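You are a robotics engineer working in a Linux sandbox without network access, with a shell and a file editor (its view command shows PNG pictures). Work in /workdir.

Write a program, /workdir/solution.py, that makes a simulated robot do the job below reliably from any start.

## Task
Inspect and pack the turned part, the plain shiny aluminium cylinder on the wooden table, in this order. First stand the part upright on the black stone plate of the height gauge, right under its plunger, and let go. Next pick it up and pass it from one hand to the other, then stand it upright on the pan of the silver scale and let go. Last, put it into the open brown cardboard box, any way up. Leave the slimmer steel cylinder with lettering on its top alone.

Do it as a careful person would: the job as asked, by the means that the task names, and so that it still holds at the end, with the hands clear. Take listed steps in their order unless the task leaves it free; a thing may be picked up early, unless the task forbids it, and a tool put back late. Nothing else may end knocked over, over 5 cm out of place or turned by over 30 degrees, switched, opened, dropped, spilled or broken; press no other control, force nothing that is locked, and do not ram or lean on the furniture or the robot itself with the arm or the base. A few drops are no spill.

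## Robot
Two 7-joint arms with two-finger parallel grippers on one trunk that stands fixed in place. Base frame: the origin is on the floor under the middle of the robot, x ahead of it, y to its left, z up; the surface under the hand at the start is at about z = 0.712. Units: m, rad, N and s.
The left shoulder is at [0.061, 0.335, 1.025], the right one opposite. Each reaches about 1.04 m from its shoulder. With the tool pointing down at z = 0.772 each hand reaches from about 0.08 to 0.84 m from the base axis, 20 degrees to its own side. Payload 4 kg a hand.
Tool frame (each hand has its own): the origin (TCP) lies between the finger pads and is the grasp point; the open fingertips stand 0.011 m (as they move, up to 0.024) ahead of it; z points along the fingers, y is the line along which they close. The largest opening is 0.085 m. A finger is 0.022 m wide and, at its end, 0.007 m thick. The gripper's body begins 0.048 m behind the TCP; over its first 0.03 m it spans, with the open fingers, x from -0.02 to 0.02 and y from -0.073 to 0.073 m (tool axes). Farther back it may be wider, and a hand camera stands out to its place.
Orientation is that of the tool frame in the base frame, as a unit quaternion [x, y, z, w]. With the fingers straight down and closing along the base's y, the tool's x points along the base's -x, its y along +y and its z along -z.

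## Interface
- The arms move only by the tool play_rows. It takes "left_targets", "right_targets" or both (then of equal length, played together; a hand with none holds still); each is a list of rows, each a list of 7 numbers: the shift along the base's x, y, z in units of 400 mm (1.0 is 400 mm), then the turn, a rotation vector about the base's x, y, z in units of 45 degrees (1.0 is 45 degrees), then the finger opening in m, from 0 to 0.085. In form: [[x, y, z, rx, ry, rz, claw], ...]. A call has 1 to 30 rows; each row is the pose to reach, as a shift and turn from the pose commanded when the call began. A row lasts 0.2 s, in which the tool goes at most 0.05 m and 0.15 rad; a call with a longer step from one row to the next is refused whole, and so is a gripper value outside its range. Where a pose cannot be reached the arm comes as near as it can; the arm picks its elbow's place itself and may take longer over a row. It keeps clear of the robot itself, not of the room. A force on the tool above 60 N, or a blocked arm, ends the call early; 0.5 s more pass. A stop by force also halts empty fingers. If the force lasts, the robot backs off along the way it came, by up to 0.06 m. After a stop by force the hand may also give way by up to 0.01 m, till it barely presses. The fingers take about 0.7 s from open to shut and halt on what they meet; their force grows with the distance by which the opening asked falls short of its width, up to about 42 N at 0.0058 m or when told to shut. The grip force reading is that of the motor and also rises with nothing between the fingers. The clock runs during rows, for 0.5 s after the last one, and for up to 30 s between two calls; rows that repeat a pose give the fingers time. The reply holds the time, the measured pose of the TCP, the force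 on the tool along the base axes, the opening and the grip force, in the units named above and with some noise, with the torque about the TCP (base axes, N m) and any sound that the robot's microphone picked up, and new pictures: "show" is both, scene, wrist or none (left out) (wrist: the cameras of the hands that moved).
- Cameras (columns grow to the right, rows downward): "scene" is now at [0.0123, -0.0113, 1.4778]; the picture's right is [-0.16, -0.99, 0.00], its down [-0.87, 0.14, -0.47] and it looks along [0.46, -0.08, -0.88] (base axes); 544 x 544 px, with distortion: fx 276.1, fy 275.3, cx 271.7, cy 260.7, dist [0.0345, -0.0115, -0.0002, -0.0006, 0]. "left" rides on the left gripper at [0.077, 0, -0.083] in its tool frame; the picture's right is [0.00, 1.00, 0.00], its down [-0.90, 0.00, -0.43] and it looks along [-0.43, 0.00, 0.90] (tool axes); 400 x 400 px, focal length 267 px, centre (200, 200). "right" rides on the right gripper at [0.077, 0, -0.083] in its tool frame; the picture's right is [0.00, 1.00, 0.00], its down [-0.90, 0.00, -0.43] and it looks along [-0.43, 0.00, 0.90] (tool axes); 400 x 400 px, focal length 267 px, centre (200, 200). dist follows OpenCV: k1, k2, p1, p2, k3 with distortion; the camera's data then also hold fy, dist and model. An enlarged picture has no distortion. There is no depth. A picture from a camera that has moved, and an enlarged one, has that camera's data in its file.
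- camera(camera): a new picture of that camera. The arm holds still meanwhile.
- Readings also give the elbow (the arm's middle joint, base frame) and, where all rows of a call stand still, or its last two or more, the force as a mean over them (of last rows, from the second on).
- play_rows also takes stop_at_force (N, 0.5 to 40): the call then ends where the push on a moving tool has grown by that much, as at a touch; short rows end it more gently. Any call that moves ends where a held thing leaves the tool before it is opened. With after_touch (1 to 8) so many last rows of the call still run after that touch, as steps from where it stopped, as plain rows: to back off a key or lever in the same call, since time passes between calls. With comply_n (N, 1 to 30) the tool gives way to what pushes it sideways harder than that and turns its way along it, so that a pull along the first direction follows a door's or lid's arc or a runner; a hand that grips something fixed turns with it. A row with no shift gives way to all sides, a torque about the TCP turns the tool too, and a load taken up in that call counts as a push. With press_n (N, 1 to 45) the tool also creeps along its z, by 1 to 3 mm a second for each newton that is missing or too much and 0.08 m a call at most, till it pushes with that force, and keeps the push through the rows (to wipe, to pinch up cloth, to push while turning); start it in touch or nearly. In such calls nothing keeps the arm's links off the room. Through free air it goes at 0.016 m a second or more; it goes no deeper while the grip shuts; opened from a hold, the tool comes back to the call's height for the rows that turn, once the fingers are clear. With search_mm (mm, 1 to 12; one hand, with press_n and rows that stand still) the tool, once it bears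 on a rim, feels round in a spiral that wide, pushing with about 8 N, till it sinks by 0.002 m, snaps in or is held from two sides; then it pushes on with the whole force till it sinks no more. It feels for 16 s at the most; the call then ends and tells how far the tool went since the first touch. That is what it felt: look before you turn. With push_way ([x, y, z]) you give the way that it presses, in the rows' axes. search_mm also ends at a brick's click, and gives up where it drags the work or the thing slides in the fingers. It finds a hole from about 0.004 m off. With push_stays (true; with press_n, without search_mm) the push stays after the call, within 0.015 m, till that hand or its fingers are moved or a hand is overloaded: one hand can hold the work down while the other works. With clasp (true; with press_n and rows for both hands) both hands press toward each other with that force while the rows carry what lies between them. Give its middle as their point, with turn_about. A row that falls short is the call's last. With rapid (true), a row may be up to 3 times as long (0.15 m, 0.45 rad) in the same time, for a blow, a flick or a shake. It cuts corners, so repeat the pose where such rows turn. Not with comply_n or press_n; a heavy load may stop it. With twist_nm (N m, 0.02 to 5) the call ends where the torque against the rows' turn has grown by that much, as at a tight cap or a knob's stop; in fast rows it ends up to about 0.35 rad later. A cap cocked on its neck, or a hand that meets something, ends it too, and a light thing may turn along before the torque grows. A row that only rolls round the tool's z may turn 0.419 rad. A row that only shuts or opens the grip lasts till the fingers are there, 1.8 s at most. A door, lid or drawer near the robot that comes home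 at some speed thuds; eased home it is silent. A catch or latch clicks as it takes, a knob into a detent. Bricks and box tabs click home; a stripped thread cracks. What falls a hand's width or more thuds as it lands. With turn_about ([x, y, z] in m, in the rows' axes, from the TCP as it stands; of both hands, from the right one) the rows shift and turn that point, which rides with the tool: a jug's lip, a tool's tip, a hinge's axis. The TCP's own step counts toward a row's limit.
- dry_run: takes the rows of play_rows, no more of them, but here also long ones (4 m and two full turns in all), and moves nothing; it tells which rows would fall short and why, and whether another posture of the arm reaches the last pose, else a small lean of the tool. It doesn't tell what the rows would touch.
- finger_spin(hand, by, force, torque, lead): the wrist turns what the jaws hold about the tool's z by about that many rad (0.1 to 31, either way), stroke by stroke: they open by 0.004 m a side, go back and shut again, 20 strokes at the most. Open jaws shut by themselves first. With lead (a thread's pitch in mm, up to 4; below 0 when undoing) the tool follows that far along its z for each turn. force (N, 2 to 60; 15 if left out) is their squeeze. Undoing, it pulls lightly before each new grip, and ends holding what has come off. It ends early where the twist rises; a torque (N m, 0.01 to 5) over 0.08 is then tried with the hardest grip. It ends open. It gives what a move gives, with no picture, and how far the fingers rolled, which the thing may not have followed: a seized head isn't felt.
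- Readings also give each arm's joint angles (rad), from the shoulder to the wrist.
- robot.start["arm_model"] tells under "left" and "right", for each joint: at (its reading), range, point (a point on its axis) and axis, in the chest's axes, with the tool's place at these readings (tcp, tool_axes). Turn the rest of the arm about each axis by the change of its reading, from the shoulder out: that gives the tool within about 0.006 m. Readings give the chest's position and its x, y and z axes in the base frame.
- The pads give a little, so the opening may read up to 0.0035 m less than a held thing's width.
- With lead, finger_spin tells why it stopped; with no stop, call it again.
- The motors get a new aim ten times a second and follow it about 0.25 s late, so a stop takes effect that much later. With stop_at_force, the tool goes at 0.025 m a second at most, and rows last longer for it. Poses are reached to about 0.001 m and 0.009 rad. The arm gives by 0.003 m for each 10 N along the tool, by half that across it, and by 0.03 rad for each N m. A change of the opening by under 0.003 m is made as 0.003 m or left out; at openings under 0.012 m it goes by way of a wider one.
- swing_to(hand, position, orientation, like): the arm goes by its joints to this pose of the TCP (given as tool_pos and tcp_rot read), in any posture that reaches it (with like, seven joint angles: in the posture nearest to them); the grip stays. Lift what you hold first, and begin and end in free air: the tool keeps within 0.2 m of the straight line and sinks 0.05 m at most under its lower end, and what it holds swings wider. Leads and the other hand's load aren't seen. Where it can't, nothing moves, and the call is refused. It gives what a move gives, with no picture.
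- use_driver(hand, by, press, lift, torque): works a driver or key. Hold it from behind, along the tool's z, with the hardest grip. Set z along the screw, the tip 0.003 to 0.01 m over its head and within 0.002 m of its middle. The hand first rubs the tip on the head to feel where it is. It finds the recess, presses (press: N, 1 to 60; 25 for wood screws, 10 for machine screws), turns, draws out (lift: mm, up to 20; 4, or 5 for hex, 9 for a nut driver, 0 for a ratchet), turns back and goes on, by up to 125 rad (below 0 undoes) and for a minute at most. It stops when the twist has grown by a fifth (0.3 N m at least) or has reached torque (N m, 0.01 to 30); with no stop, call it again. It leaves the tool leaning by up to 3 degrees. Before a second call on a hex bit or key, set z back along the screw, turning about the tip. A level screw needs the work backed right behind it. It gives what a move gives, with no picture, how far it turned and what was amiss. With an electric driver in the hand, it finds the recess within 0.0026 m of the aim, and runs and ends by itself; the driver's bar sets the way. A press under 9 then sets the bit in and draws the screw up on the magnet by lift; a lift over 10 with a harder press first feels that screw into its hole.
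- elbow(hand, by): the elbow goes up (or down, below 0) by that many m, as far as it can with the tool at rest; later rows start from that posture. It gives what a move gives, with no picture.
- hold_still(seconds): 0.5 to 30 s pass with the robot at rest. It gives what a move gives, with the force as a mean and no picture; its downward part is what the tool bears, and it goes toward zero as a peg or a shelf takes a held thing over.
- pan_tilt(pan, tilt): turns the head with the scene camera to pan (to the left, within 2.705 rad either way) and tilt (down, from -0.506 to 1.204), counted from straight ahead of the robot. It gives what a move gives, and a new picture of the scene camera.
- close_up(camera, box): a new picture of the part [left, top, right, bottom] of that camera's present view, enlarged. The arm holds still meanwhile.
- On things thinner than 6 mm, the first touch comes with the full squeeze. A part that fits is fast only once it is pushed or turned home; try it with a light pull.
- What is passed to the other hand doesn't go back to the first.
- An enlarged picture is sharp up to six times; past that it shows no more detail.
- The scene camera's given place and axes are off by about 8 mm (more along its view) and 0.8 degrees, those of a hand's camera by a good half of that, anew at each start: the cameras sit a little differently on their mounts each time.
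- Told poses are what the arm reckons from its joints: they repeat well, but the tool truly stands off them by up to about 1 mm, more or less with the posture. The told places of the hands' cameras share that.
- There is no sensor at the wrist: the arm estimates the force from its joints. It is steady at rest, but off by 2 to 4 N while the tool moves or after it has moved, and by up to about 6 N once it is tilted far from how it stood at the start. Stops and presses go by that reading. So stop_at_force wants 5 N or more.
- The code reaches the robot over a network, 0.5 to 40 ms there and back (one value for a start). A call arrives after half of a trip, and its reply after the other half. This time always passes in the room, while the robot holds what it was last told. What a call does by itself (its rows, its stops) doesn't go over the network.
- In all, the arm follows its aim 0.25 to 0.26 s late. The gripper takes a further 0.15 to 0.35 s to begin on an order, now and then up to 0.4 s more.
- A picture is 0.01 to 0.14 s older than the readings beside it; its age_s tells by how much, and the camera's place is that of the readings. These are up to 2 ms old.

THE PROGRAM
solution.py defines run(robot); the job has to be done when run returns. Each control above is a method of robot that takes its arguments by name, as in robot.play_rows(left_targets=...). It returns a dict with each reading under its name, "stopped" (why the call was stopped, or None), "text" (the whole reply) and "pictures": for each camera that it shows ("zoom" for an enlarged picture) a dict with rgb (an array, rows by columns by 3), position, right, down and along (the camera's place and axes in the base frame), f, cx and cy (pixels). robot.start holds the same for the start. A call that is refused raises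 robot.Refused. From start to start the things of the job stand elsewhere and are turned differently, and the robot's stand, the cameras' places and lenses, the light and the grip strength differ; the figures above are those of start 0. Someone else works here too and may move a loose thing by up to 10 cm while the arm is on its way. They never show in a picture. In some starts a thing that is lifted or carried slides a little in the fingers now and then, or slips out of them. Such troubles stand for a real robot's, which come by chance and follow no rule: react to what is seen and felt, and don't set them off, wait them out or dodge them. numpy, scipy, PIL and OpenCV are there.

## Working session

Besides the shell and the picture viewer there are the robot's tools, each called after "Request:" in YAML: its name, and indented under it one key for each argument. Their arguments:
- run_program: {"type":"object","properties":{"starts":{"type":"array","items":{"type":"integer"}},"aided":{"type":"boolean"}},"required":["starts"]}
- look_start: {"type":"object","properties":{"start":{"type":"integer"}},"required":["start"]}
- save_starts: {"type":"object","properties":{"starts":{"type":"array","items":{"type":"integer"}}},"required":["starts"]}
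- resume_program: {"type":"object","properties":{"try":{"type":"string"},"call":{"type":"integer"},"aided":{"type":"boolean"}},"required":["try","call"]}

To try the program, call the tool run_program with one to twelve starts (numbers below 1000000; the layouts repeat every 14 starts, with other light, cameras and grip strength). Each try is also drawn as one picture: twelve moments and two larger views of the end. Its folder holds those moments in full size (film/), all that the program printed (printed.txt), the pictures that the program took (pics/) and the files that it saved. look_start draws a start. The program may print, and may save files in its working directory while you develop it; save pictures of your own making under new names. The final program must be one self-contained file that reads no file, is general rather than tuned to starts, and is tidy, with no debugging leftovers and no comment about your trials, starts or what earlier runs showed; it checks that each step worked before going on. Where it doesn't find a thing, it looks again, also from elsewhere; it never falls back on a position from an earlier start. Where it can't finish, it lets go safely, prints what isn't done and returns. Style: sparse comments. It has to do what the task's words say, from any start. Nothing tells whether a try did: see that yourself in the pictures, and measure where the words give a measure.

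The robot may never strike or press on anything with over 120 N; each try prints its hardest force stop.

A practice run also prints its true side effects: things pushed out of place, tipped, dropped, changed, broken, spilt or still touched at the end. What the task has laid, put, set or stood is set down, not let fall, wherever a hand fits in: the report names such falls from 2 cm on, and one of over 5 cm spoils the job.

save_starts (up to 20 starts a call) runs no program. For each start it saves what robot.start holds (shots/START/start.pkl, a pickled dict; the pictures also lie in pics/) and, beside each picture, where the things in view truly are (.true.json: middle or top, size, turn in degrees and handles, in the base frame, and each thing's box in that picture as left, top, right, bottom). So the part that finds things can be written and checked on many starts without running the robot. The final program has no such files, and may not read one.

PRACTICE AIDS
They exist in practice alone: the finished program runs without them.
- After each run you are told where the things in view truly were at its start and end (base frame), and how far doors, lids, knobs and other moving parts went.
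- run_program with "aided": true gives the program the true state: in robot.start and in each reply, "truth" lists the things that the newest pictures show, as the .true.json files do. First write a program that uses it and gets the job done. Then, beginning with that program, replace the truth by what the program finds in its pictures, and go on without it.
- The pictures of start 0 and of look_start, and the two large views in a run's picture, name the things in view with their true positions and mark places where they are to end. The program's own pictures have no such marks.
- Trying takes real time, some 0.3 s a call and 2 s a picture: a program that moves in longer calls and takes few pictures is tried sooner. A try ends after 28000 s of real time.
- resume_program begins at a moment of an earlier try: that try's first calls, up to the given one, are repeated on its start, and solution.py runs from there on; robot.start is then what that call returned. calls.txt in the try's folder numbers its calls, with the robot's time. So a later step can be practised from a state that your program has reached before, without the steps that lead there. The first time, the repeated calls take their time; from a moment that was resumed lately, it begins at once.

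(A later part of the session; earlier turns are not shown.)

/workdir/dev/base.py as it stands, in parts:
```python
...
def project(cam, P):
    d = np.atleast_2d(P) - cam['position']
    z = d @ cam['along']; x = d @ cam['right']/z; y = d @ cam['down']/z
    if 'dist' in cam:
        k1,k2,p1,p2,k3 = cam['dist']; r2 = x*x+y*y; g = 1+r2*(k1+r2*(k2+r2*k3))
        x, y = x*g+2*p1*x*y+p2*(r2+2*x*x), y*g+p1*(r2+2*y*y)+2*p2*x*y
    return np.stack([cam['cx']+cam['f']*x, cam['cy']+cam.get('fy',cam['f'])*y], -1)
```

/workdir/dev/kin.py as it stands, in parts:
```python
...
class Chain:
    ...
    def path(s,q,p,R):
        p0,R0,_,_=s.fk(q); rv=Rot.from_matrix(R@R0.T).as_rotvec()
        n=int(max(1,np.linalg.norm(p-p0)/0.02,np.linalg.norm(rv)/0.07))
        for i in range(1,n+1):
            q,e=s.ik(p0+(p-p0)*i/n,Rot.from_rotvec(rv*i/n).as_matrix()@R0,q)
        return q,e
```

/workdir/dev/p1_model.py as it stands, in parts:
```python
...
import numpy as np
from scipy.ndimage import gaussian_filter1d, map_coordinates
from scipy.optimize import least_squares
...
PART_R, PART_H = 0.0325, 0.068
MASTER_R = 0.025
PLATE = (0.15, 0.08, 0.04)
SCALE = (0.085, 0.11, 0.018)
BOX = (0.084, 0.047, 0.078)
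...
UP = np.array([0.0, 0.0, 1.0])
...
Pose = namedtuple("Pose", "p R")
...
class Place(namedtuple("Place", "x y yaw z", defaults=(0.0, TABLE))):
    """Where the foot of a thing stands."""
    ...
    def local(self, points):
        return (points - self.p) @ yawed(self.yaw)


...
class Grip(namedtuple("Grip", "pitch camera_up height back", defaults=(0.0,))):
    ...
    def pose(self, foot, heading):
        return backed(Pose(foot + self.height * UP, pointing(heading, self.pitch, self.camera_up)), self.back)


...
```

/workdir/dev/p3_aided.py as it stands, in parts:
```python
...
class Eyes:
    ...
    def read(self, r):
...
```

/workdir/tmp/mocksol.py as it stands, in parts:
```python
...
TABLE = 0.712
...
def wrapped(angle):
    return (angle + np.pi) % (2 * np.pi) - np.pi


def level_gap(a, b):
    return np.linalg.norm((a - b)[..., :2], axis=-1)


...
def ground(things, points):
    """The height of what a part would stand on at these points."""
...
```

View /workdir/tmp/a.png

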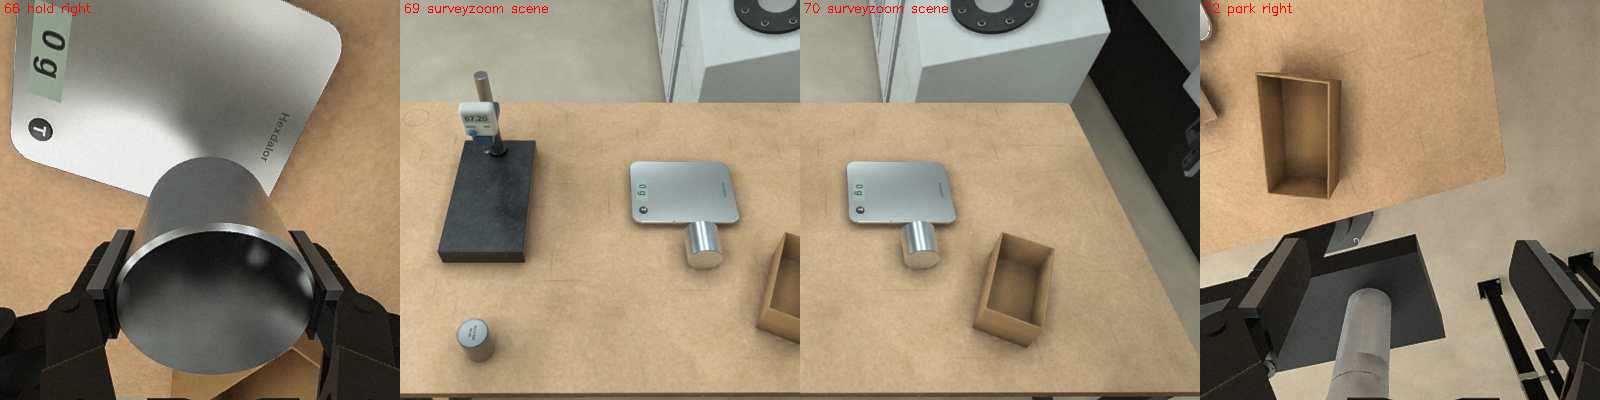

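```bash
cd /workdir; cat > tmp/t.py <<'E'
import pickle,cv2,numpy as np,sys
sys.path.insert(0,'dev'); from base import project
ims=[]
for run,i in (('009_start8',7),('009_start4',8)):
    e=pickle.load(open(f'runs/{run}/shots.pkl','rb'))[i]; c=e['pic']; p,R=e['pose']; print(e['opening'],e['tag'], R.T@(c['position']-p))
    k=4; im=cv2.resize(c['rgb'][230:400,:,::-1].copy(),None,fx=k,fy=k,interpolation=cv2.INTER_CUBIC)
    im=(255*(im/255.)**0.6).astype(np.uint8)
    for s in (-1,1):
        w=e['opening']/2
        for x in (-0.011,0.011):
            for y in (w,w+0.007):
                for z in (0.011,-0.026):
                    u=project(c,p+R@np.array([x,s*y,z]))[0]; cv2.circle(im,(int((u[0])*k),int((u[1]-230)*k)),3,(0,0,255),-1)
    ims.append(im)
cv2.imwrite('tmp/a.png',np.vstack(ims))
E
python3 tmp/t.py
```

```text
0.0852 scale [ 0.07604002  0.00060336 -0.08298561]
0.0852 gauge [ 0.07631469 -0.00138867 -0.08327233]
```

View /workdir/tmp/a.png

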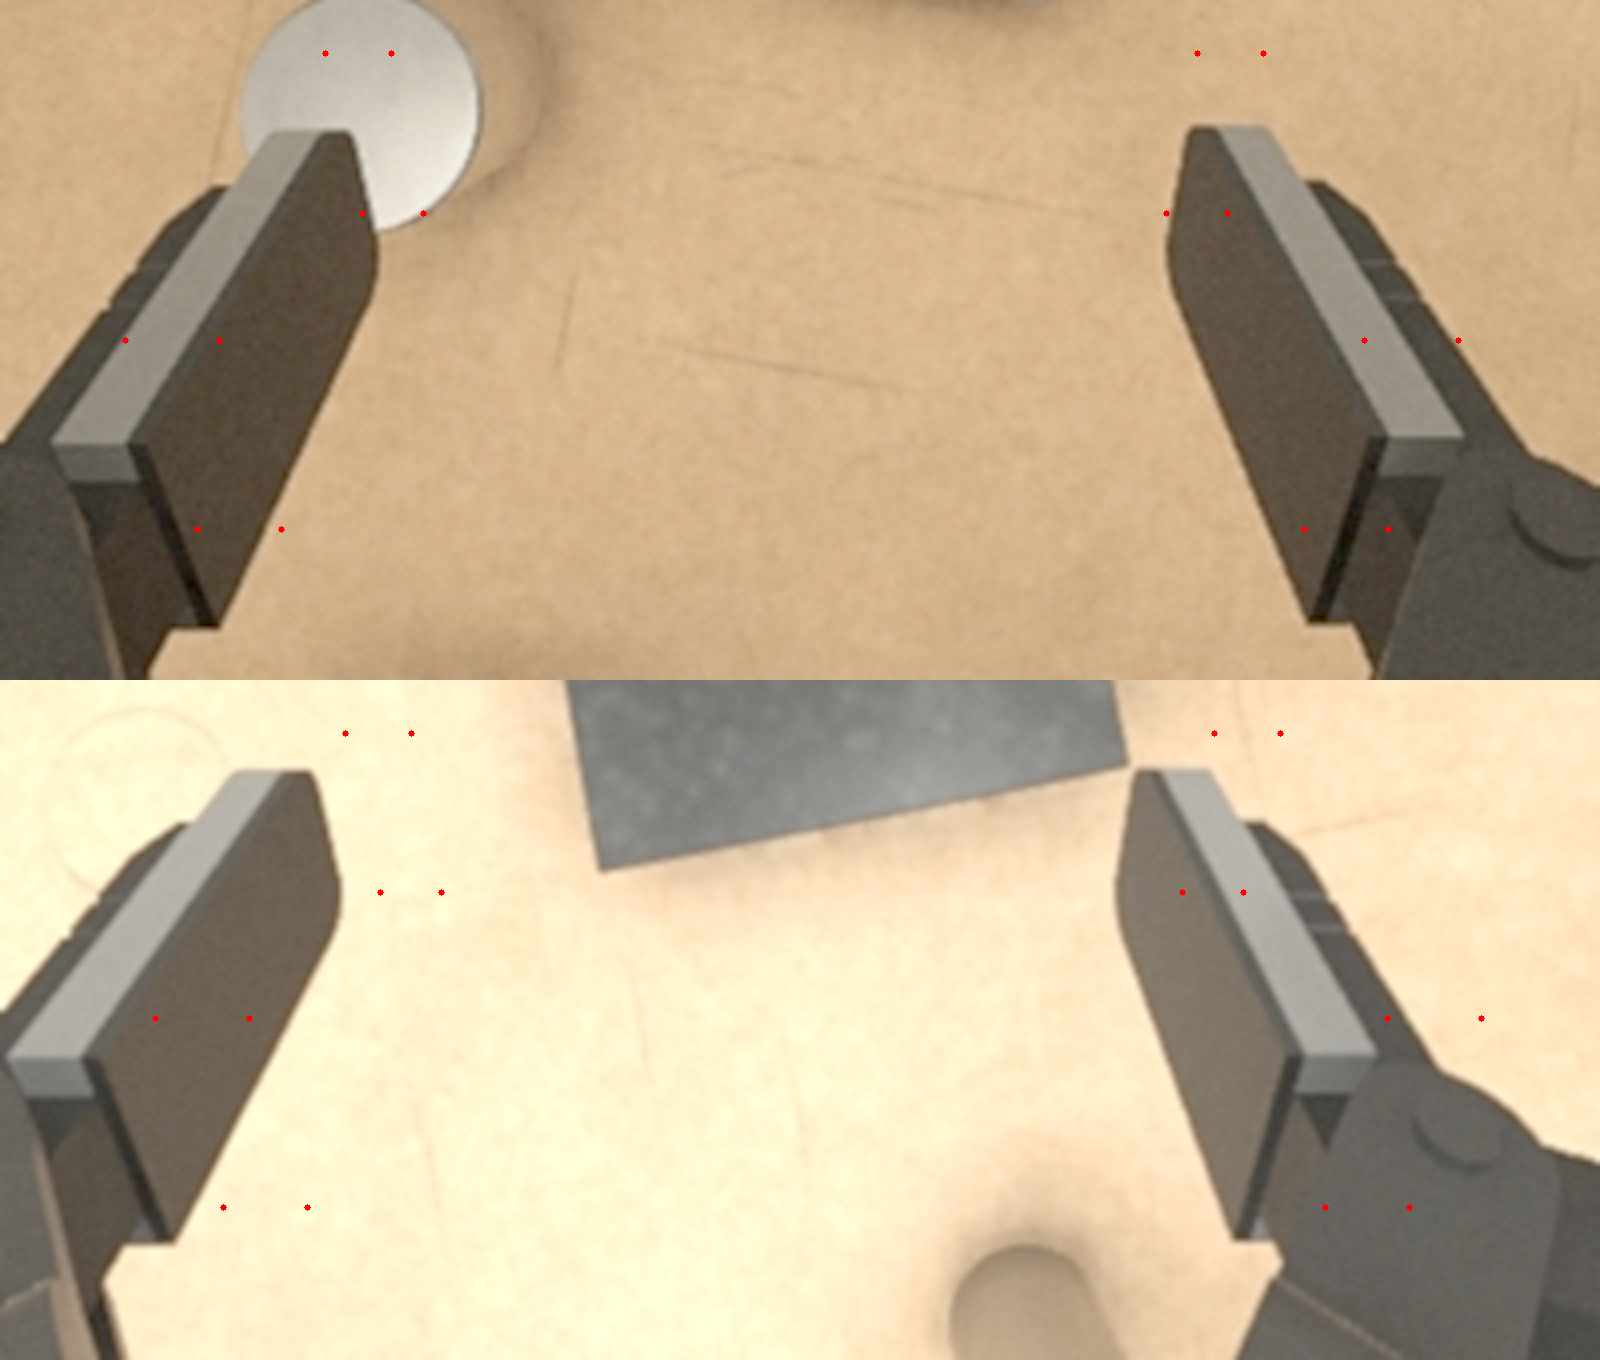

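```bash
cd /workdir; cat > tmp/t.py <<'E'
import pickle,cv2,numpy as np,sys
from scipy.optimize import least_squares
sys.path.insert(0,'dev'); from base import project
np.set_printoptions(precision=4,suppress=True)
obs={('009_start8',7):[(147,441),(53,441),(219,628),(350,132),(272,131),(375,285),(1370,436),(1464,434),(1309,622),(1191,127),(1265,126),(1171,285)],
('009_start4',8):[(100,1056-680),(8,1056-680),(174,1241-680),(311,772-680),(236,772-680),(338,922-680),(1286,1053-680),(1377,1051-680),(1234,1237-680),(1138,770-680),(1209,770-680),(1119,920-680)]}
for (run,i),o in obs.items():
    e=pickle.load(open(f'runs/{run}/shots.pkl','rb'))[i]; c=e['pic']; p,R=e['pose']
    o=(np.array(o)+0.5)/4-0.5+[0,230]
    def f(v):
        tx,ty,tz,zt,yo,zf=v; zb=-0.0265; w=0.0426
        P=[(x,s*y,z) for s in (-1,1) for x,y,z in ((.011,w,zb),(.011,yo,zb),(-.011,w,zb),(.011,w,zt),(.011,yo,zt),(-.011,w,zf))]
        return (project(c,p+(np.array(P)+[tx,ty,tz])@R.T)-o).ravel()
    r=least_squares(f,[0,0,0,0.008,0.05,0.008],x_scale=1e-3); print(r.x,np.round(r.fun,1))
E
python3 tmp/t.py
```

```text
[-0.0022 -0.0025 -0.0058  0.0078  0.0493  0.0083] [ 0.4 -0.6  0.1 -0.6  0.8 -0.  -2.4 -1.5  0.3 -1.3  1.2  0.5 -0.7  0.6
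 -0.3  1.1 -1.3  1.5  2.5 -0.3  0.9 -0.1 -1.   0.5]
[ 0.0002 -0.0093 -0.0026  0.0075  0.0492  0.0087] [ 0.3 -0.7  0.2 -0.7  1.   0.9 -2.5 -1.  -0.2 -1.   1.9  0.5 -0.7 -0.
 -0.4  0.5 -0.9  1.8  1.9 -0.6  0.7 -0.6 -1.   0.9]
```

```bash
cd /workdir; cat > dev/p3_vision.py <<'E'


def traced(corners, count, foot=False):
    """Points along a line, each with its direction and the way it faces (any way, unless it is a foot's rim)."""
    corners = np.array(corners, float)
    along = np.r_[0, np.cumsum(np.linalg.norm(np.diff(corners, axis=0), axis=1))]
    at = (np.arange(count) + 0.5) / count * along[-1]
    a, b = (np.column_stack([np.interp(at + by, along, c) for c in corners.T]) for by in (-1e-4, 1e-4))
    return np.stack([(a + b) / 2, b - a, np.cross(b - a, UP) * foot], axis=1)


def rim(a, b, r, z, count):
    """The edge of a level rectangle with rounded corners."""
    corners = [(x * (a - r) + r * np.cos(angle), y * (b - r) + r * np.sin(angle), z)
               for i, (x, y) in enumerate(((1, 1), (-1, 1), (-1, -1), (1, -1)))
               for angle in np.linspace(i, i + 1, 40) * np.pi / 2]
    return traced(corners + corners[:1], count, z == 0)


def circle(r, z, count):
    return rim(r, r, r, z, count)


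def pad_edges():
    """The edges of the open finger pads, in tool axes."""
    x, inner, outer, root, tip = 0.011, 0.0426, 0.0493, -0.0265, 0.0085
    lines = [((x, outer, root), (x, outer, tip - 0.004), 10), ((-x, inner, root), (-x, inner, tip - 0.004), 10),
             ((x - 0.002, inner, tip), (x - 0.002, outer, tip), 4), ((x, inner + 0.001, root), (x, outer, root), 4),
             ((-0.006, inner, tip + 0.002), (0.006, inner, tip + 0.002), 4), ((-x, inner, root), (-x, outer - 0.002, root), 4)]
    pad = np.concatenate([traced([a, b], count) for a, b, count in lines])
    return np.concatenate([pad, pad * [1, -1, 1]])


CHAMFER = 0.0015
OUTLINES = {
    "part": np.concatenate([circle(PART_R - CHAMFER, PART_H, 48), circle(PART_R, PART_H - CHAMFER, 48)]),
    "master": circle(MASTER_R - 0.0005, PART_H, 48),
    "gauge": np.concatenate([rim(*PLATE[:2], 0, z, 72) for z in (PLATE[2], 0)]),
    "scale": rim(*SCALE[:2], 0.02, SCALE[2], 96),
    "box": np.concatenate([rim(BOX[0] - wall, BOX[1] - wall, 0, BOX[2], 60) for wall in (0, 0.003)]),
    "pads": pad_edges(),
}


def outline(name, eyes):
    """Edge points of a thing, their directions and which of them show, for eyes given in its own axes."""
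    if name != "lying":
        points, ways, faces = np.moveaxis(OUTLINES[name], 1, 0)
        return points, ways, eyes @ faces.T >= (points * faces).sum(-1)
    lengthwise, eyes = np.array([1.0, 0, 0]), eyes - PART_R * UP
    ring = np.roll(circle(PART_R, 0, 24)[:, 0], 1, axis=-1)
    ends = np.concatenate([ring + s * PART_H / 2 * lengthwise for s in (-1, 1)])
    radial = ends * [0, 1, 1]
    shows = (eyes @ radial.T > PART_R ** 2) | (eyes[:, :1] * ends[:, 0] > PART_H ** 2 / 4)
    graze = np.arccos(PART_R / np.maximum(np.hypot(eyes[:, 1], eyes[:, 2]), PART_R))[:, None]
    angles = np.arctan2(eyes[:, 2:], eyes[:, 1:2]) + graze * np.repeat([-1, 1], 8)
    sides = np.stack(np.broadcast_arrays(np.tile(np.linspace(-0.45, 0.45, 8), 2) * PART_H,
                                         PART_R * np.cos(angles), PART_R * np.sin(angles)), -1)
    points = np.concatenate([np.broadcast_to(ends, (len(eyes), *ends.shape)), sides], axis=1) + PART_R * UP
    ways = np.concatenate([np.cross(lengthwise, radial) / PART_R, np.tile(lengthwise, (16, 1))]) * 2e-4
    return points, ways, np.concatenate([shows, np.ones((len(eyes), 16), bool)], axis=1)


class View:
    """A picture, and the search for known outlines among its edges."""

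    def __init__(self, picture, shift=0.0):
        self.rgb = cv2.GaussianBlur(picture["rgb"].astype(np.float32), (0, 0), 0.9)
        self.eye = np.array(picture["position"]) + shift
        self.axes = np.array([picture[way] for way in ("right", "down", "along")])
        self.f, self.centre = picture["f"], complex(picture["cx"] - 0.5, picture["cy"] - 0.5)
        # Edges are complex numbers with twice their angle, so that it does not matter which side is brighter.
        tone = np.sqrt(self.rgb + 10)
        doubled = ((cv2.Sobel(tone, -1, 1, 0) + 1j * cv2.Sobel(tone, -1, 0, 1)) ** 2).sum(-1)
        strength, across = np.abs(doubled), np.exp(0.5j * np.angle(doubled))
        v, u = np.indices(strength.shape)
        beside = [map_coordinates(strength, [v + s * across.imag, u + s * across.real], order=1) for s in (-1, 1)]
        self.edges = -doubled * (strength >= np.maximum(*beside)) / (strength + 12 * np.median(strength) + 0.2)
        self.blurred = {}

    def project(self, points):
        q = (points - self.eye) @ self.axes.T
        return self.centre + self.f * (q[..., 0] + 1j * q[..., 1]) / np.maximum(q[..., 2], 1e-3)

    def within(self, pixels):
        middle = (len(self.rgb) - 1) / 2
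        return np.maximum(np.abs(pixels.real - middle), np.abs(pixels.imag - middle)) < middle - 2

    def colours(self, points):
        """The colours at those of the points that are in the picture."""
        pixels = self.project(points)
        pixels = pixels[self.within(pixels)]
        return self.rgb[pixels.imag.round().astype(int), pixels.real.round().astype(int)]

    def match(self, name, places, blur, every=1):
        """For each place (x, y, yaw, z), the share of the outline that lies on edges running its way."""
        if blur not in self.blurred:
            self.blurred[blur] = gaussian_filter(self.edges, blur) * 2.5 * blur
        place = Place(*places.T[..., None])
        eyes = Place(0, 0, -place.yaw, 0).at(*(self.eye - places[:, [0, 1, 3]]).T[..., None])[:, 0]
        points, ways, shows = outline(name, eyes)
        points, ways, shows = points[..., ::every, :], ways[::every], shows[:, ::every]
        a, b = (self.project(place.at(*np.moveaxis(p, -1, 0))) for p in (points, points + ways))
        seen = shows & self.within(a)
        found = map_coordinates(self.blurred[blur], [a.imag[seen], a.real[seen]], order=1)
        along = np.zeros(seen.shape)
        along[seen] = np.minimum(1, (found * np.exp(-2j * np.angle((b - a)[seen]))).real)
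        return along.sum(1) / np.maximum(seen.sum(1), 0.7 * shows.sum(1))

    def search(self, name, places, steps, count=8):
        """Refine the best of some places that lie the given steps apart. Returns (match, place), best first."""
        top = OUTLINES.get(name, OUTLINES["part"])[0, 0, 2]
        places = places[self.within(self.project(places[:, [0, 1, 3]] + top * UP), 60)]
        if not len(places):
            return []
        steps = np.array(steps)
        reach = np.median(np.linalg.norm(places[:, [0, 1, 3]] + top * UP - self.eye, axis=1))
        blur = max(2.0, 0.8 * steps[0] * self.f / reach)
        scores = np.concatenate([self.match(name, some, blur, 3) for some in np.array_split(places, len(places) // 4000 + 1)])
        best = []
        while len(best) < count and scores.max() > -1:
            best.append(places[scores.argmax()])
            scores[(np.abs(places - best[-1]) <= 2.5 * steps + 1e-9).all(1)] = -1
        best = np.array(best)
        moves = np.array(list(product(*[(0, -step, step) if step else (0,) for step in steps])))
        while blur > 0.5:
            moves, blur = moves / 2, blur / 2
            for _ in range(6):
                near = best[:, None] + moves
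                scores = self.match(name, near.reshape(-1, 4), max(blur, 1.0)).reshape(len(best), -1)
                best = near[np.arange(len(best)), scores.argmax(1)]
                if not scores.argmax(1).any():
                    break
        return sorted(zip(scores.max(1), (Place(*place) for place in best)), reverse=True)


def grid(middle, spans, steps):
    """Places (x, y, yaw, z) within the spans round a place."""
    ranges = [at + (np.arange(-round(span / step), round(span / step) + 1) * step if step else np.zeros(1))
              for at, span, step in zip(middle, spans, steps)]
    return np.stack(np.meshgrid(*ranges, indexing="ij"), -1).reshape(-1, 4)


def mount_error(picture, pose):
    """How far a hand's camera sits from its told place, in tool axes, judged by where the open pads show."""
    in_tool = {way: picture[way] @ pose.R for way in ("right", "down", "along")}
    view = View({**picture, **in_tool, "position": (picture["position"] - pose.p) @ pose.R})
    steps = (0.0015, 0.0015, 0.01, 0.002)
    score, pads = view.search("pads", grid((0, 0, 0, 0), (0.015, 0.015, 0, 0.016), steps), steps)[0]
    return score, -pads.p
E
sed -i 's/from scipy.ndimage import gaussian_filter1d, map_coordinates/from scipy.ndimage import gaussian_filter, map_coordinates/; /least_squares/d' dev/p1_model.py
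python3 - <<'E'
s=open('/workdir/dev/p3_vision.py').read()
s=s.replace('''    def within(self, pixels):
        middle = (len(self.rgb) - 1) / 2
        return np.maximum(np.abs(pixels.real - middle), np.abs(pixels.imag - middle)) < middle - 2''','''    def within(self, pixels, margin=-2):
        middle = (len(self.rgb) - 1) / 2
        return np.maximum(np.abs(pixels.real - middle), np.abs(pixels.imag - middle)) < middle + margin''')
open('/workdir/dev/p3_vision.py','w').write(s)
E
cat > dev/vlib.py <<'E'
import pickle,glob,sys,time,os
exec(open('/workdir/dev/p1_model.py').read()+open('/workdir/dev/p3_vision.py').read())
np.set_printoptions(precision=4,suppress=True,linewidth=170)
def load(run): return pickle.load(open(run+'/shots.pkl','rb'))
def draw(view,items,k=2,gamma=0.7):
    im=cv2.resize((255*(view.rgb[...,::-1]/255)**gamma).astype(np.uint8),None,fx=k,fy=k,interpolation=cv2.INTER_CUBIC)
    for name,pl,col in items:
        pts,ways,shows=outline(name,pl.local(view.eye)[None]); pts=pts.reshape(-1,3)[shows[0]]
        for z in view.project(pl.at(*pts.T)):
            if abs(z)<3000: cv2.circle(im,(int(round((z.real+.5)*k-.5)),int(round((z.imag+.5)*k-.5))),1,col,-1)
    return im
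def sheet(ims,cols,out='/workdir/tmp/a.png'):
    ims=list(ims)
    while len(ims)%cols: ims.append(np.zeros_like(ims[0]))
    cv2.imwrite(out,np.vstack([np.hstack(ims[i:i+cols]) for i in range(0,len(ims),cols)]))
E
cat > tmp/t.py <<'E'
exec(open('dev/vlib.py').read())
al=[]
for run in sorted(glob.glob('runs/009_*')):
    log=load(run)
    for hand in ('left','right'):
        es=[e for e in log[:9] if e['cam']==hand]; t=time.time()
        r=[mount_error(e['pic'],Pose(*e['pose'])) for e in es]
        print(run[9:],hand,' '.join('%.2f %s'%(s,np.round(v*1000,1)) for s,v in r),'%.1f'%((time.time()-t)/len(es)))
        al.append(max(r,key=lambda x:x[0])[1])
print(np.mean(al,0),np.std(al,0))
E
python3 tmp/t.py
```

```text
start10 left 0.53 [-6.8 -1.5  5. ] 0.73 [-6.  -1.5  5.2] 0.2
start10 right 0.55 [-2.6  0.6 -2.8] 0.69 [-3.6  1.7 -1.8] 0.71 [-2.6  1.5 -1. ] 0.2
start11 left 0.61 [ 7.1  0.6 -7.2] 0.73 [ 7.1  0.8 -8. ] 0.2
start11 right 0.62 [ 5.6  7.9 -3. ] 0.65 [ 5.1  7.7 -3. ] 0.73 [ 5.4  7.7 -3. ] 0.1
start13 left 0.52 [-0.2  0.2 -2.3] 0.66 [-0.6 -0.6 -1.5] 0.1
start13 right 0.60 [-0.6  4.5  3.3] 0.65 [0.4 4.1 3.3] 0.70 [-0.   4.1  2.8] 0.1
start14 left 0.57 [-1.7  0.8  2.3] 0.70 [-2.1  0.4  2.3] 0.1
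start14 right 0.58 [ 1.1 -1.5  1. ] 0.69 [ 1.9 -1.5  2.3] 0.69 [ 1.5 -1.5  2. ] 0.1
start15 left 0.54 [ 0.8 -1.5 -1.5] 0.70 [ 0.4 -1.5 -1.8] 0.1
start15 right 0.64 [ 2.3  2.3 -5.2] 0.72 [ 2.1  3.6 -5.5] 0.72 [ 2.6  3.  -5.5] 0.2
start19 left 0.40 [  6.8   3.6 -12.5] 0.68 [ 2.4 -0.2 -5. ] 0.2
start19 right 0.57 [-0.4  5.2 -1. ] 0.61 [-0.9  5.1 -1. ] 0.70 [-0.9  5.2 -1.2] 0.1
start2 left 0.66 [-3.6 -1.5 -0.2] 0.77 [-3.9 -1.1 -0.8] 0.2
start2 right 0.59 [-2.8  0.4 -6.5] 0.65 [-3. -0. -7.] 0.67 [-2.4  1.1 -6.8] 0.2
start3 left 0.55 [ 2.6  2.8 -3.8] 0.69 [ 2.3  3.  -4.2] 0.1
start3 right 0.65 [ 0.9 -6.  -4.2] 0.67 [ 0.6 -6.  -5. ] 0.67 [ 1.3 -5.8 -4.5] 0.2
start4 left 0.57 [-0.9  9.4  2.5] 0.67 [-0.6  9.4  3. ] 0.1
start4 right 0.68 [-7.1 -5.2  2. ] 0.73 [-6.6 -4.1  2.5] 0.72 [-6.8 -4.9  2.8] 0.2
start7 left 0.50 [1.5 3.  6.5] 0.64 [1.5 3.8 5.8] 0.2
start7 right 0.68 [ 4.5 -2.3 -5. ] 0.68 [ 3.9 -1.9 -4.8] 0.72 [ 4.9 -1.9 -4.5] 0.2
start8 left 0.58 [-0.6  3.2  2. ] 0.73 [-0.6  3.8  2.5] 0.1
start8 right 0.51 [1.5 2.3 6. ] 0.65 [2.3 3.6 6.2] 0.68 [1.9 2.3 6.2] 0.2
start9 left 0.58 [ 0.4  3.  -4.8] 0.72 [ 0.4  2.8 -4.2] 0.1
start9 right 0.63 [  0.6  -4.5 -12.8] 0.68 [  2.1  -4.1 -11.5] 0.66 [  0.9  -4.3 -12.2] 0.2
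[ 0.0003  0.0011 -0.0013] [0.0032 0.0036 0.0045]
```

```bash
cd /workdir; cat > tmp/t.py <<'E'
exec(open('dev/vlib.py').read())
from scipy.optimize import minimize
data=[]
for run in sorted(glob.glob('runs/009_*')):
    for e in load(run)[:9]:
        if e['tag'] in('scale','gauge'):
            pose=Pose(*e['pose']); picture=e['pic']
            in_tool = {way: picture[way] @ pose.R for way in ("right", "down", "along")}
            view = View({**picture, **in_tool, "position": (picture["position"] - pose.p) @ pose.R})
            data.append(view)
def fit():
    steps = (0.0015, 0.0015, 0.01, 0.002)
    return [v.search("pads", grid((0, 0, 0, 0), (0.015, 0.015, 0, 0.016), steps), steps)[0] for v in data]
x, inner, outer, root, tip = 0.011, 0.0426, 0.0493, -0.0265, 0.0085
lines = [[(x, outer, root), (x, outer, tip - 0.004), 10], [(-x, inner, root), (-x, inner, tip - 0.004), 10],
             [(x - 0.002, inner, tip), (x - 0.002, outer, tip), 4], [(x, inner + 0.001, root), (x, outer, root), 4],
             [(-0.006, inner, tip + 0.002), (0.006, inner, tip + 0.002), 4], [(-x, inner, root), (-x, outer - 0.002, root), 4],
             [(x, inner+0.001, root), (x, inner+0.001, tip - 0.004), 10]]
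dirs=[1,1,2,2,2,2,1]
def setm(ls):
    pad = np.concatenate([traced([a, b], count) for a, b, count in ls]); OUTLINES['pads']=np.concatenate([pad, pad * [1, -1, 1]])
for it in range(3):
    setm(lines); r=fit(); print(np.mean([s for s,_ in r]))
    for i,l in enumerate(lines):
        sc=[]; ds=np.arange(-0.002,0.0021,0.0002) if dirs[i]==2 else np.arange(-0.001,0.0011,0.0001)
        for d in ds:
            o=np.eye(3)[dirs[i]]*d; setm([[np.array(l[0])+o,np.array(l[1])+o,l[2]]])
            sc.append(np.mean([v.match('pads',np.array([pl]),1.0)[0] for v,(_,pl) in zip(data,r)]))
        d=ds[np.argmax(sc)]; o=np.eye(3)[dirs[i]]*d; l[0]=np.array(l[0])+o; l[1]=np.array(l[1])+o
        if it==2: print(i,l,round(max(sc),2))
setm(lines); r=fit()
sheet([draw(v,[('pads',pl,(0,0,255))],4)[960:1600] for v,(s,pl) in list(zip(data,r))[:2]],1)
print(np.round([pl.yaw for _,pl in r],4))
E
python3 tmp/t.py
```

```text
0.7223157684423022
0.8212013865090441
0.8212013865090441
0 [array([ 0.011 ,  0.049 , -0.0265]), array([0.011 , 0.049 , 0.0045]), 10] 0.89
1 [array([-0.011 ,  0.0426, -0.0265]), array([-0.011 ,  0.0426,  0.0045]), 10] 0.89
2 [array([0.009 , 0.0426, 0.0095]), array([0.009 , 0.0493, 0.0095]), 4] 0.74
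3 [array([ 0.011 ,  0.0436, -0.0269]), array([ 0.011 ,  0.0493, -0.0269]), 4] 0.55
4 [array([-0.006 ,  0.0426,  0.0105]), array([0.006 , 0.0426, 0.0105]), 4] 0.88
5 [array([-0.011 ,  0.0426, -0.0265]), array([-0.011 ,  0.0473, -0.0265]), 4] 0.52
6 [array([ 0.011 ,  0.0438, -0.0265]), array([0.011 , 0.0438, 0.0045]), 10] 0.92
[-0.01    0.0012 -0.0025  0.0038  0.0113 -0.0062  0.0062 -0.005  -0.0012 -0.0012 -0.005   0.0138 -0.0113  0.0025  0.005   0.0075  0.0062 -0.0012 -0.01    0.     -0.0075
 -0.0025  0.0012 -0.01  ]
```

View /workdir/tmp/a.png

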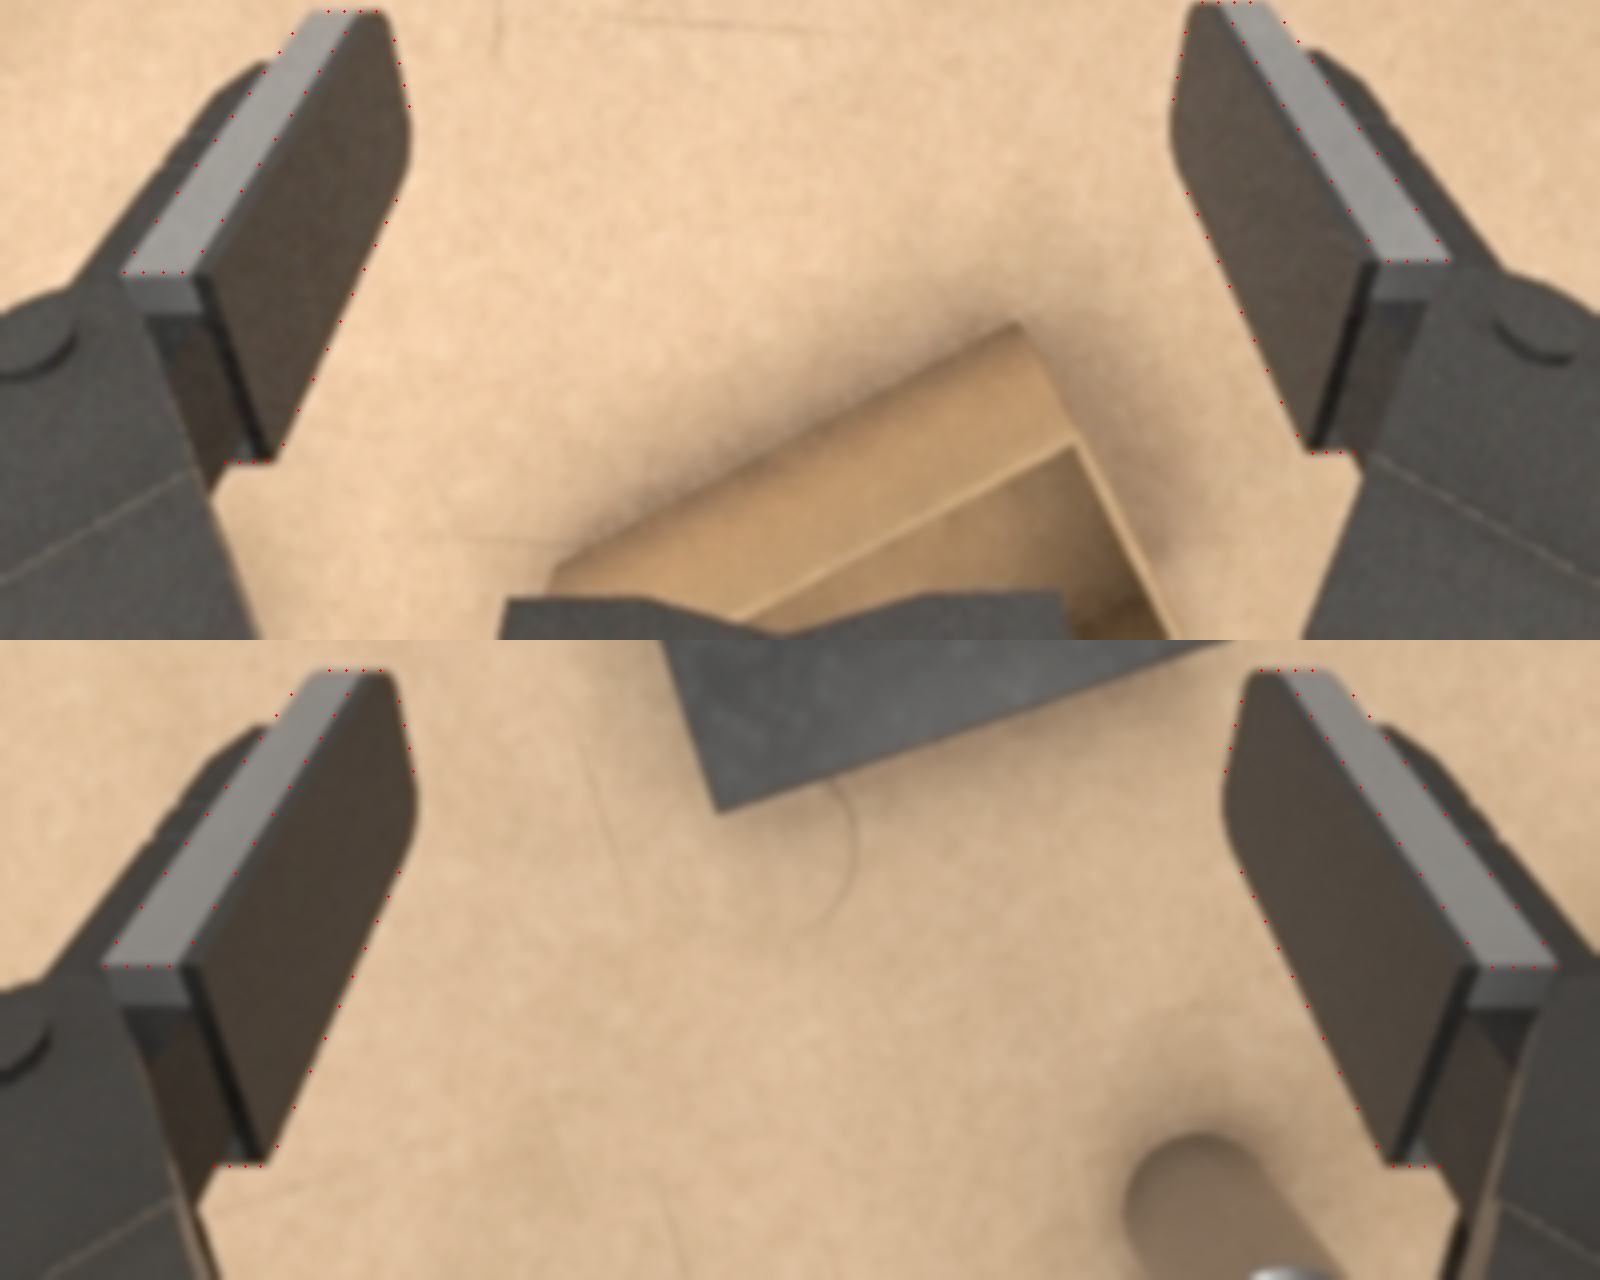

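```bash
cd /workdir; python3 - <<'E'
s=open('/workdir/dev/p3_vision.py').read()
a=s.index('    x, inner, outer, root, tip'); b=s.index('    pad = np.concatenate')
s=s[:a]+'''    x, inner, outer, root, tip = 0.011, 0.0426, 0.049, -0.0267, 0.0105
    lines = [((side, y, root), (side, y, tip - 0.006), 9) for side, y in ((x, outer), (x, inner + 0.0012), (-x, inner))]
    lines += [((side, inner + 0.001, z), (side, outer - 0.001, z), 3)
              for side, z in ((x - 0.002, tip - 0.001), (x, root), (-x, root))]
    lines += [((-0.006, inner, tip), (0.006, inner, tip), 5)]
'''+s[b:]
open('/workdir/dev/p3_vision.py','w').write(s)
E
cat >> dev/vlib.py <<'E'
def mounts(run,log):
    out={}
    for hand in ('left','right'):
        es=[e for e in log[:9] if e['cam']==hand and e['opening']>0.084]
        out[hand]=max((mount_error(e['pic'],Pose(*e['pose'])) for e in es),key=lambda r:r[0])[1]
    return out
def view_of(e,m): return View(e['pic'],Pose(*e['pose']).R@m[e['cam']] if e['cam']!='scene' else 0)
RUNS=sorted(r for r in glob.glob('/workdir/runs/0*') if os.path.exists(r+'/shots.pkl') and r.split('/')[-1]>='007')
E
cat > tmp/t.py <<'E'
exec(open('dev/vlib.py').read())
rows=[]; keep=[]
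for run in RUNS:
    if '009' not in run: continue
    log=load(run); m=mounts(run,log)
    for i,e in enumerate(log):
        if e['tag']=='part':
            v=view_of(e,m); T=Place(*e['true']['part']); pose=Pose(*e['pose'])
            steps=(0.002,0.002,0,0.002)
            s,pl=v.search('part',grid(T,(0.006,0.006,0,0.004),steps),steps,3)[0]
            d=np.linalg.norm(T.p+PART_H*UP-v.eye)
            rows.append([d,s,*((pl.p-T.p)@pose.R*1000)])
            if d<0.12: keep.append((v,pl,s))
rows=np.array(rows)
for a,b in ((0,0.12),(0.12,0.175),(0.175,0.3)):
    r=rows[(rows[:,0]>a)&(rows[:,0]<=b)]; print(len(r),r.mean(0),r.std(0),np.percentile(r[:,1],[0,5,50]))
keep=keep[::2]
for c in (0.001,0.00125,0.0015,0.00175,0.002,0.0025):
    OUTLINES['part']=np.concatenate([circle(PART_R - c, PART_H, 48), circle(PART_R, PART_H - c, 48)])
    steps=(0.001,0.001,0,0.001)
    print(c,np.mean([v.search('part',grid(pl,(0.001,0.001,0,0.003),steps),steps,2)[0][0] for v,pl,s in keep]))
E
python3 tmp/t.py
```

```text
56 [ 0.0885  0.6739 -0.3356 -0.0851  0.0405] [0.0102 0.0619 0.5578 0.8062 0.677 ] [0.4884 0.5539 0.6704]
94 [ 0.1495  0.6821 -0.2676 -0.0972  0.0189] [0.0138 0.0511 0.7774 0.7246 0.94  ] [0.586  0.6056 0.6795]
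51 [ 0.2108  0.6844 -0.3006 -0.225   0.26  ] [0.0135 0.0519 1.0992 0.9821 1.3932] [0.5547 0.577  0.6959]
0.001 0.5677064301994491
0.00125 0.6074787956443819
0.0015 0.6706677210752385
0.00175 0.6801904894369386
0.002 0.6180302519005126
0.0025 0.4970794199015586
```

```bash
cd /workdir; sed -i 's/^CHAMFER = 0.0015/CHAMFER = 0.0016/' dev/p3_vision.py; cat > tmp/t.py <<'E'
exec(open('dev/vlib.py').read())
res={n:[] for n in ('part','master','gauge','scale','box')}; tm={n:0 for n in res}; cnt=0
for run in RUNS:
    if '009' not in run: continue
    log=load(run)
    idx=[i for i,e in enumerate(log) if e['tag']=='survey']
    for i in idx[:1]+idx[-1:]:
        views=[View(e['pic']) for e in log[i+1:i+4]]; T={k:Place(*v) for k,v in log[i+3]['true'].items()}; cnt+=1
        for name in res:
            t=time.time()
            if name in('part','master'): steps=(0.005,0.005,0,0); span=0
            else: steps=(0.01,0.01,np.radians(7.5),0); span=np.radians(45 if name=='gauge' else 90)
            pl=grid((0.62,0,0,TABLE),(0.42,0.62,span,0),steps)
            if name=='part': pl[:,3]=ground(T,pl[:,[0,1,3]])
            found=sorted([f for v in views for f in v.search(name,pl,steps)],reverse=True)
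            good=[f for f in found if level_gap(f[1].p,T[name].p)<0.035]; bad=[f for f in found if level_gap(f[1].p,T[name].p)>=0.035]
            tm[name]+=time.time()-t
            res[name].append((good[0][0] if good else 0,bad[0][0],level_gap(good[0][1].p,T[name].p) if good else 0))
            if not good or good[0][0]<bad[0][0]+0.1: print(run[-7:],i,name,res[name][-1],np.array(bad[0][1]),np.array(T[name]))
for n,r in res.items():
    r=np.array(r); print(n,'true',np.percentile(r[:,0],[0,10,50]),'false',np.percentile(r[:,1],[50,90,100]),'err',r[:,2].max(),'t',tm[n]/cnt)
E
timeout 570 python3 tmp/t.py
```

```text
_start2 0 gauge (np.float64(0.5915621047435946), np.float64(0.5095144533290097), np.float64(0.01631908392036758)) [0.7131 0.2075 0.     0.712 ] [0.67  0.206 0.    0.712]
_start2 60 gauge (np.float64(0.5978035772316669), np.float64(0.5066599155463559), np.float64(0.016941535497114753)) [0.7131 0.2075 0.     0.712 ] [0.67  0.206 0.    0.712]
_start4 67 part (0, np.float64(0.42245693345091845), 0) [0.8619 0.4225 0.     0.712 ] [ 0.521  -0.201  -1.5708  0.699 ]
part true [0.     0.6736 0.7437] false [0.3815 0.4445 0.4733] err 0.027284668313908453 t 0.4350307087103526
master true [0.624  0.6755 0.7879] false [0.4572 0.5006 0.597 ] err 0.021334025053889843 t 0.24994405110677084
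gauge true [0.5851 0.5942 0.6893] false [0.4938 0.5421 0.5719] err 0.025966926079149216 t 1.8704954187075298
scale true [0.6204 0.6449 0.7553] false [0.4903 0.5331 0.5769] err 0.026617663308412354 t 2.6595607697963715
box true [0.5299 0.5443 0.6042] false [0.3888 0.4504 0.4827] err 0.02660973740945218 t 3.1457366247971854
```

```bash
cd /workdir; cat > tmp/t.py <<'E'
exec(open('dev/vlib.py').read())
g=np.random.default_rng(0); res={}; k=int(sys.argv[1]); ims=[]
for run in RUNS[k::2]:
    log=load(run); m=mounts(run,log)
    for i,e in enumerate(log):
        name=e['tag']
        if name not in('part','gauge','scale','box','hold'): continue
        T={k:Place(*v) for k,v in e['true'].items()}; v=view_of(e,m); t=time.time(); key=name
        if name=='part':
            steps=(0.004,0.004,0,0); pl=grid(np.array(T[name])+[*g.uniform(-.02,.02,2),0,0],(0.13,0.13,0,0),steps); pl[:,3]=ground(T,pl[:,[0,1,3]])
        elif name=='hold':
            if g.random()<0.5: continue
            name='part'; pose=Pose(*e['pose']); f=pose.p+pose.R@e['hold']; steps=(0.002,0.002,0,0.003); pl=grid((f[0],f[1],0,f[2]-0.018),(0.008,0.008,0,0.03),steps)
        else:
            if e['hold'] is not None: key+='_held'
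            steps=(0.008,0.008,np.radians(5),0); pl=grid(np.array(T[name])+[*g.uniform(-.02,.02,2),g.uniform(-.05,.05),0],(0.12,0.12,np.radians(20),0),steps)
        found=v.search(name,pl,steps); tol=0.003 if key=='hold' else 0.007
        good=[f for f in found if np.linalg.norm(f[1].p-T[name].p)<tol]; bad=[f for f in found if np.linalg.norm(f[1].p-T[name].p)>=tol] or [(0,T[name])]
        r=(good[0][0] if good else 0,bad[0][0],np.linalg.norm(good[0][1].p-T[name].p) if good else 0,abs(wrapped(good[0][1].yaw-T[name].yaw)) if good else 0,time.time()-t)
        res.setdefault(key,[]).append(r)
        if r[0]<r[1]+0.05:
            print(run[-11:],i,key,np.round(r[:2],2),np.round(bad[0][1].p-T[name].p,3))
for n,r in res.items():
    r=np.array(r); print(n,len(r),'true',np.percentile(r[:,0],[0,10,50]),'false',np.percentile(r[:,1],[50,90,100]),'err',np.percentile(r[:,2],[50,100]),'yaw %.3f'%r[:,3].max(),'t %.2f'%r[:,4].mean())
E
export OMP_NUM_THREADS=1; (timeout 570 python3 tmp/t.py 0 > tmp/m1.txt & timeout 570 python3 tmp/t.py 1 > tmp/m2.txt; wait); cat tmp/m1.txt tmp/m2.txt
```

```text
/007_start0 38 box_held [0.32 0.27] [ 0.082 -0.038  0.   ]
/008_start5 28 hold [0.35 0.35] [-0.001 -0.006  0.001]
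009_start11 15 hold [0.   0.57] [ 0.003 -0.001  0.002]
009_start11 16 hold [0.   0.61] [ 0.003 -0.     0.002]
009_start11 71 hold [0.  0.6] [0.001 0.002 0.003]
009_start19 36 hold [0.   0.34] [ 0.002 -0.003  0.002]
009_start19 37 hold [0.39 0.35] [0.002 0.003 0.003]
009_start19 45 hold [0.   0.25] [ 0.005  0.009 -0.001]
009_start19 46 hold [0.33 0.33] [0.004 0.007 0.   ]
009_start19 60 box_held [0.27 0.23] [0.011 0.02  0.   ]
/009_start3 43 hold [0.55 0.51] [0.001 0.003 0.001]
/009_start9 76 scale_held [0.34 0.3 ] [-0.001  0.023  0.   ]
scale 19 true [0.5417 0.6203 0.6804] false [0.3766 0.4368 0.4531] err [0.002  0.0039] yaw 0.013 t 0.09
box 19 true [0.5125 0.5358 0.6229] false [0.3799 0.4141 0.4633] err [0.0014 0.0038] yaw 0.015 t 0.12
gauge 19 true [0.5318 0.5868 0.6621] false [0.5034 0.5656 0.5901] err [0.0023 0.004 ] yaw 0.011 t 0.10
part 151 true [0.3614 0.5138 0.6467] false [0.1846 0.2468 0.3217] err [0.001  0.0061] yaw 0.000 t 0.04
hold 142 true [0.     0.5244 0.6309] false [0.4689 0.5656 0.6085] err [0.0012 0.0026] yaw 3.072 t 0.06
box_held 7 true [0.2652 0.2825 0.3347] false [0.228  0.2973 0.3121] err [0.0008 0.0031] yaw 0.019 t 0.12
scale_held 9 true [0.3114 0.332  0.3941] false [0.2528 0.3118 0.3445] err [0.0021 0.0063] yaw 0.035 t 0.10
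/008_start1 8 part [0.   0.41] [-0.001 -0.016  0.   ]
008_start11 14 hold [0.17 0.16] [ 0.005 -0.017  0.024]
/008_start6 29 hold [0.52 0.49] [ 0.002 -0.002  0.   ]
009_start13 38 hold [0.   0.51] [0.003 0.002 0.   ]
/009_start8 76 hold [0.   0.26] [0.005 0.001 0.01 ]
/009_start8 78 hold [0.   0.35] [ 0.003  0.003 -0.001]
scale 16 true [0.5412 0.5778 0.6667] false [0.3533 0.3957 0.3989] err [0.0025 0.0049] yaw 0.014 t 0.09
box 16 true [0.5721 0.5838 0.6214] false [0.3941 0.4206 0.4366] err [0.0015 0.0029] yaw 0.021 t 0.12
gauge 16 true [0.591  0.6157 0.6966] false [0.5079 0.5424 0.5597] err [0.0014 0.0025] yaw 0.008 t 0.11
part 129 true [0.     0.5369 0.63  ] false [0.1955 0.241  0.4119] err [0.0011 0.003 ] yaw 0.000 t 0.04
hold 109 true [0.     0.5353 0.6199] false [0.4202 0.5159 0.5956] err [0.0014 0.003 ] yaw 3.124 t 0.06
box_held 6 true [0.3156 0.327  0.3444] false [0.2437 0.2579 0.2646] err [0.0017 0.0043] yaw 0.013 t 0.13
scale_held 5 true [0.2743 0.2844 0.3366] false [0.1908 0.2579 0.2674] err [0.0022 0.0066] yaw 0.034 t 0.10
```

```bash
cd /workdir; cat > tmp/t.py <<'E'
exec(open('dev/vlib.py').read())
ims=[]
for run,ii in (('009_start19',(36,45,46,60)),('009_start8',(76,78)),('009_start11',(15,)),('009_start9',(76,))):
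    log=load('runs/'+run); m=mounts(run,log)
    for i in ii:
        e=log[i]; v=view_of(e,m); T={k:Place(*v) for k,v in e['true'].items()}; n=e['tag'] if e['tag']!='hold' else 'part'
        a=draw(v,[(n,T[n],(0,0,255))],1); b=np.repeat((np.abs(v.edges)*255).astype(np.uint8)[...,None],3,2); ims.append(np.vstack([a,b]))
sheet(ims,4)
E
python3 tmp/t.py
```

```text
(no output)
```

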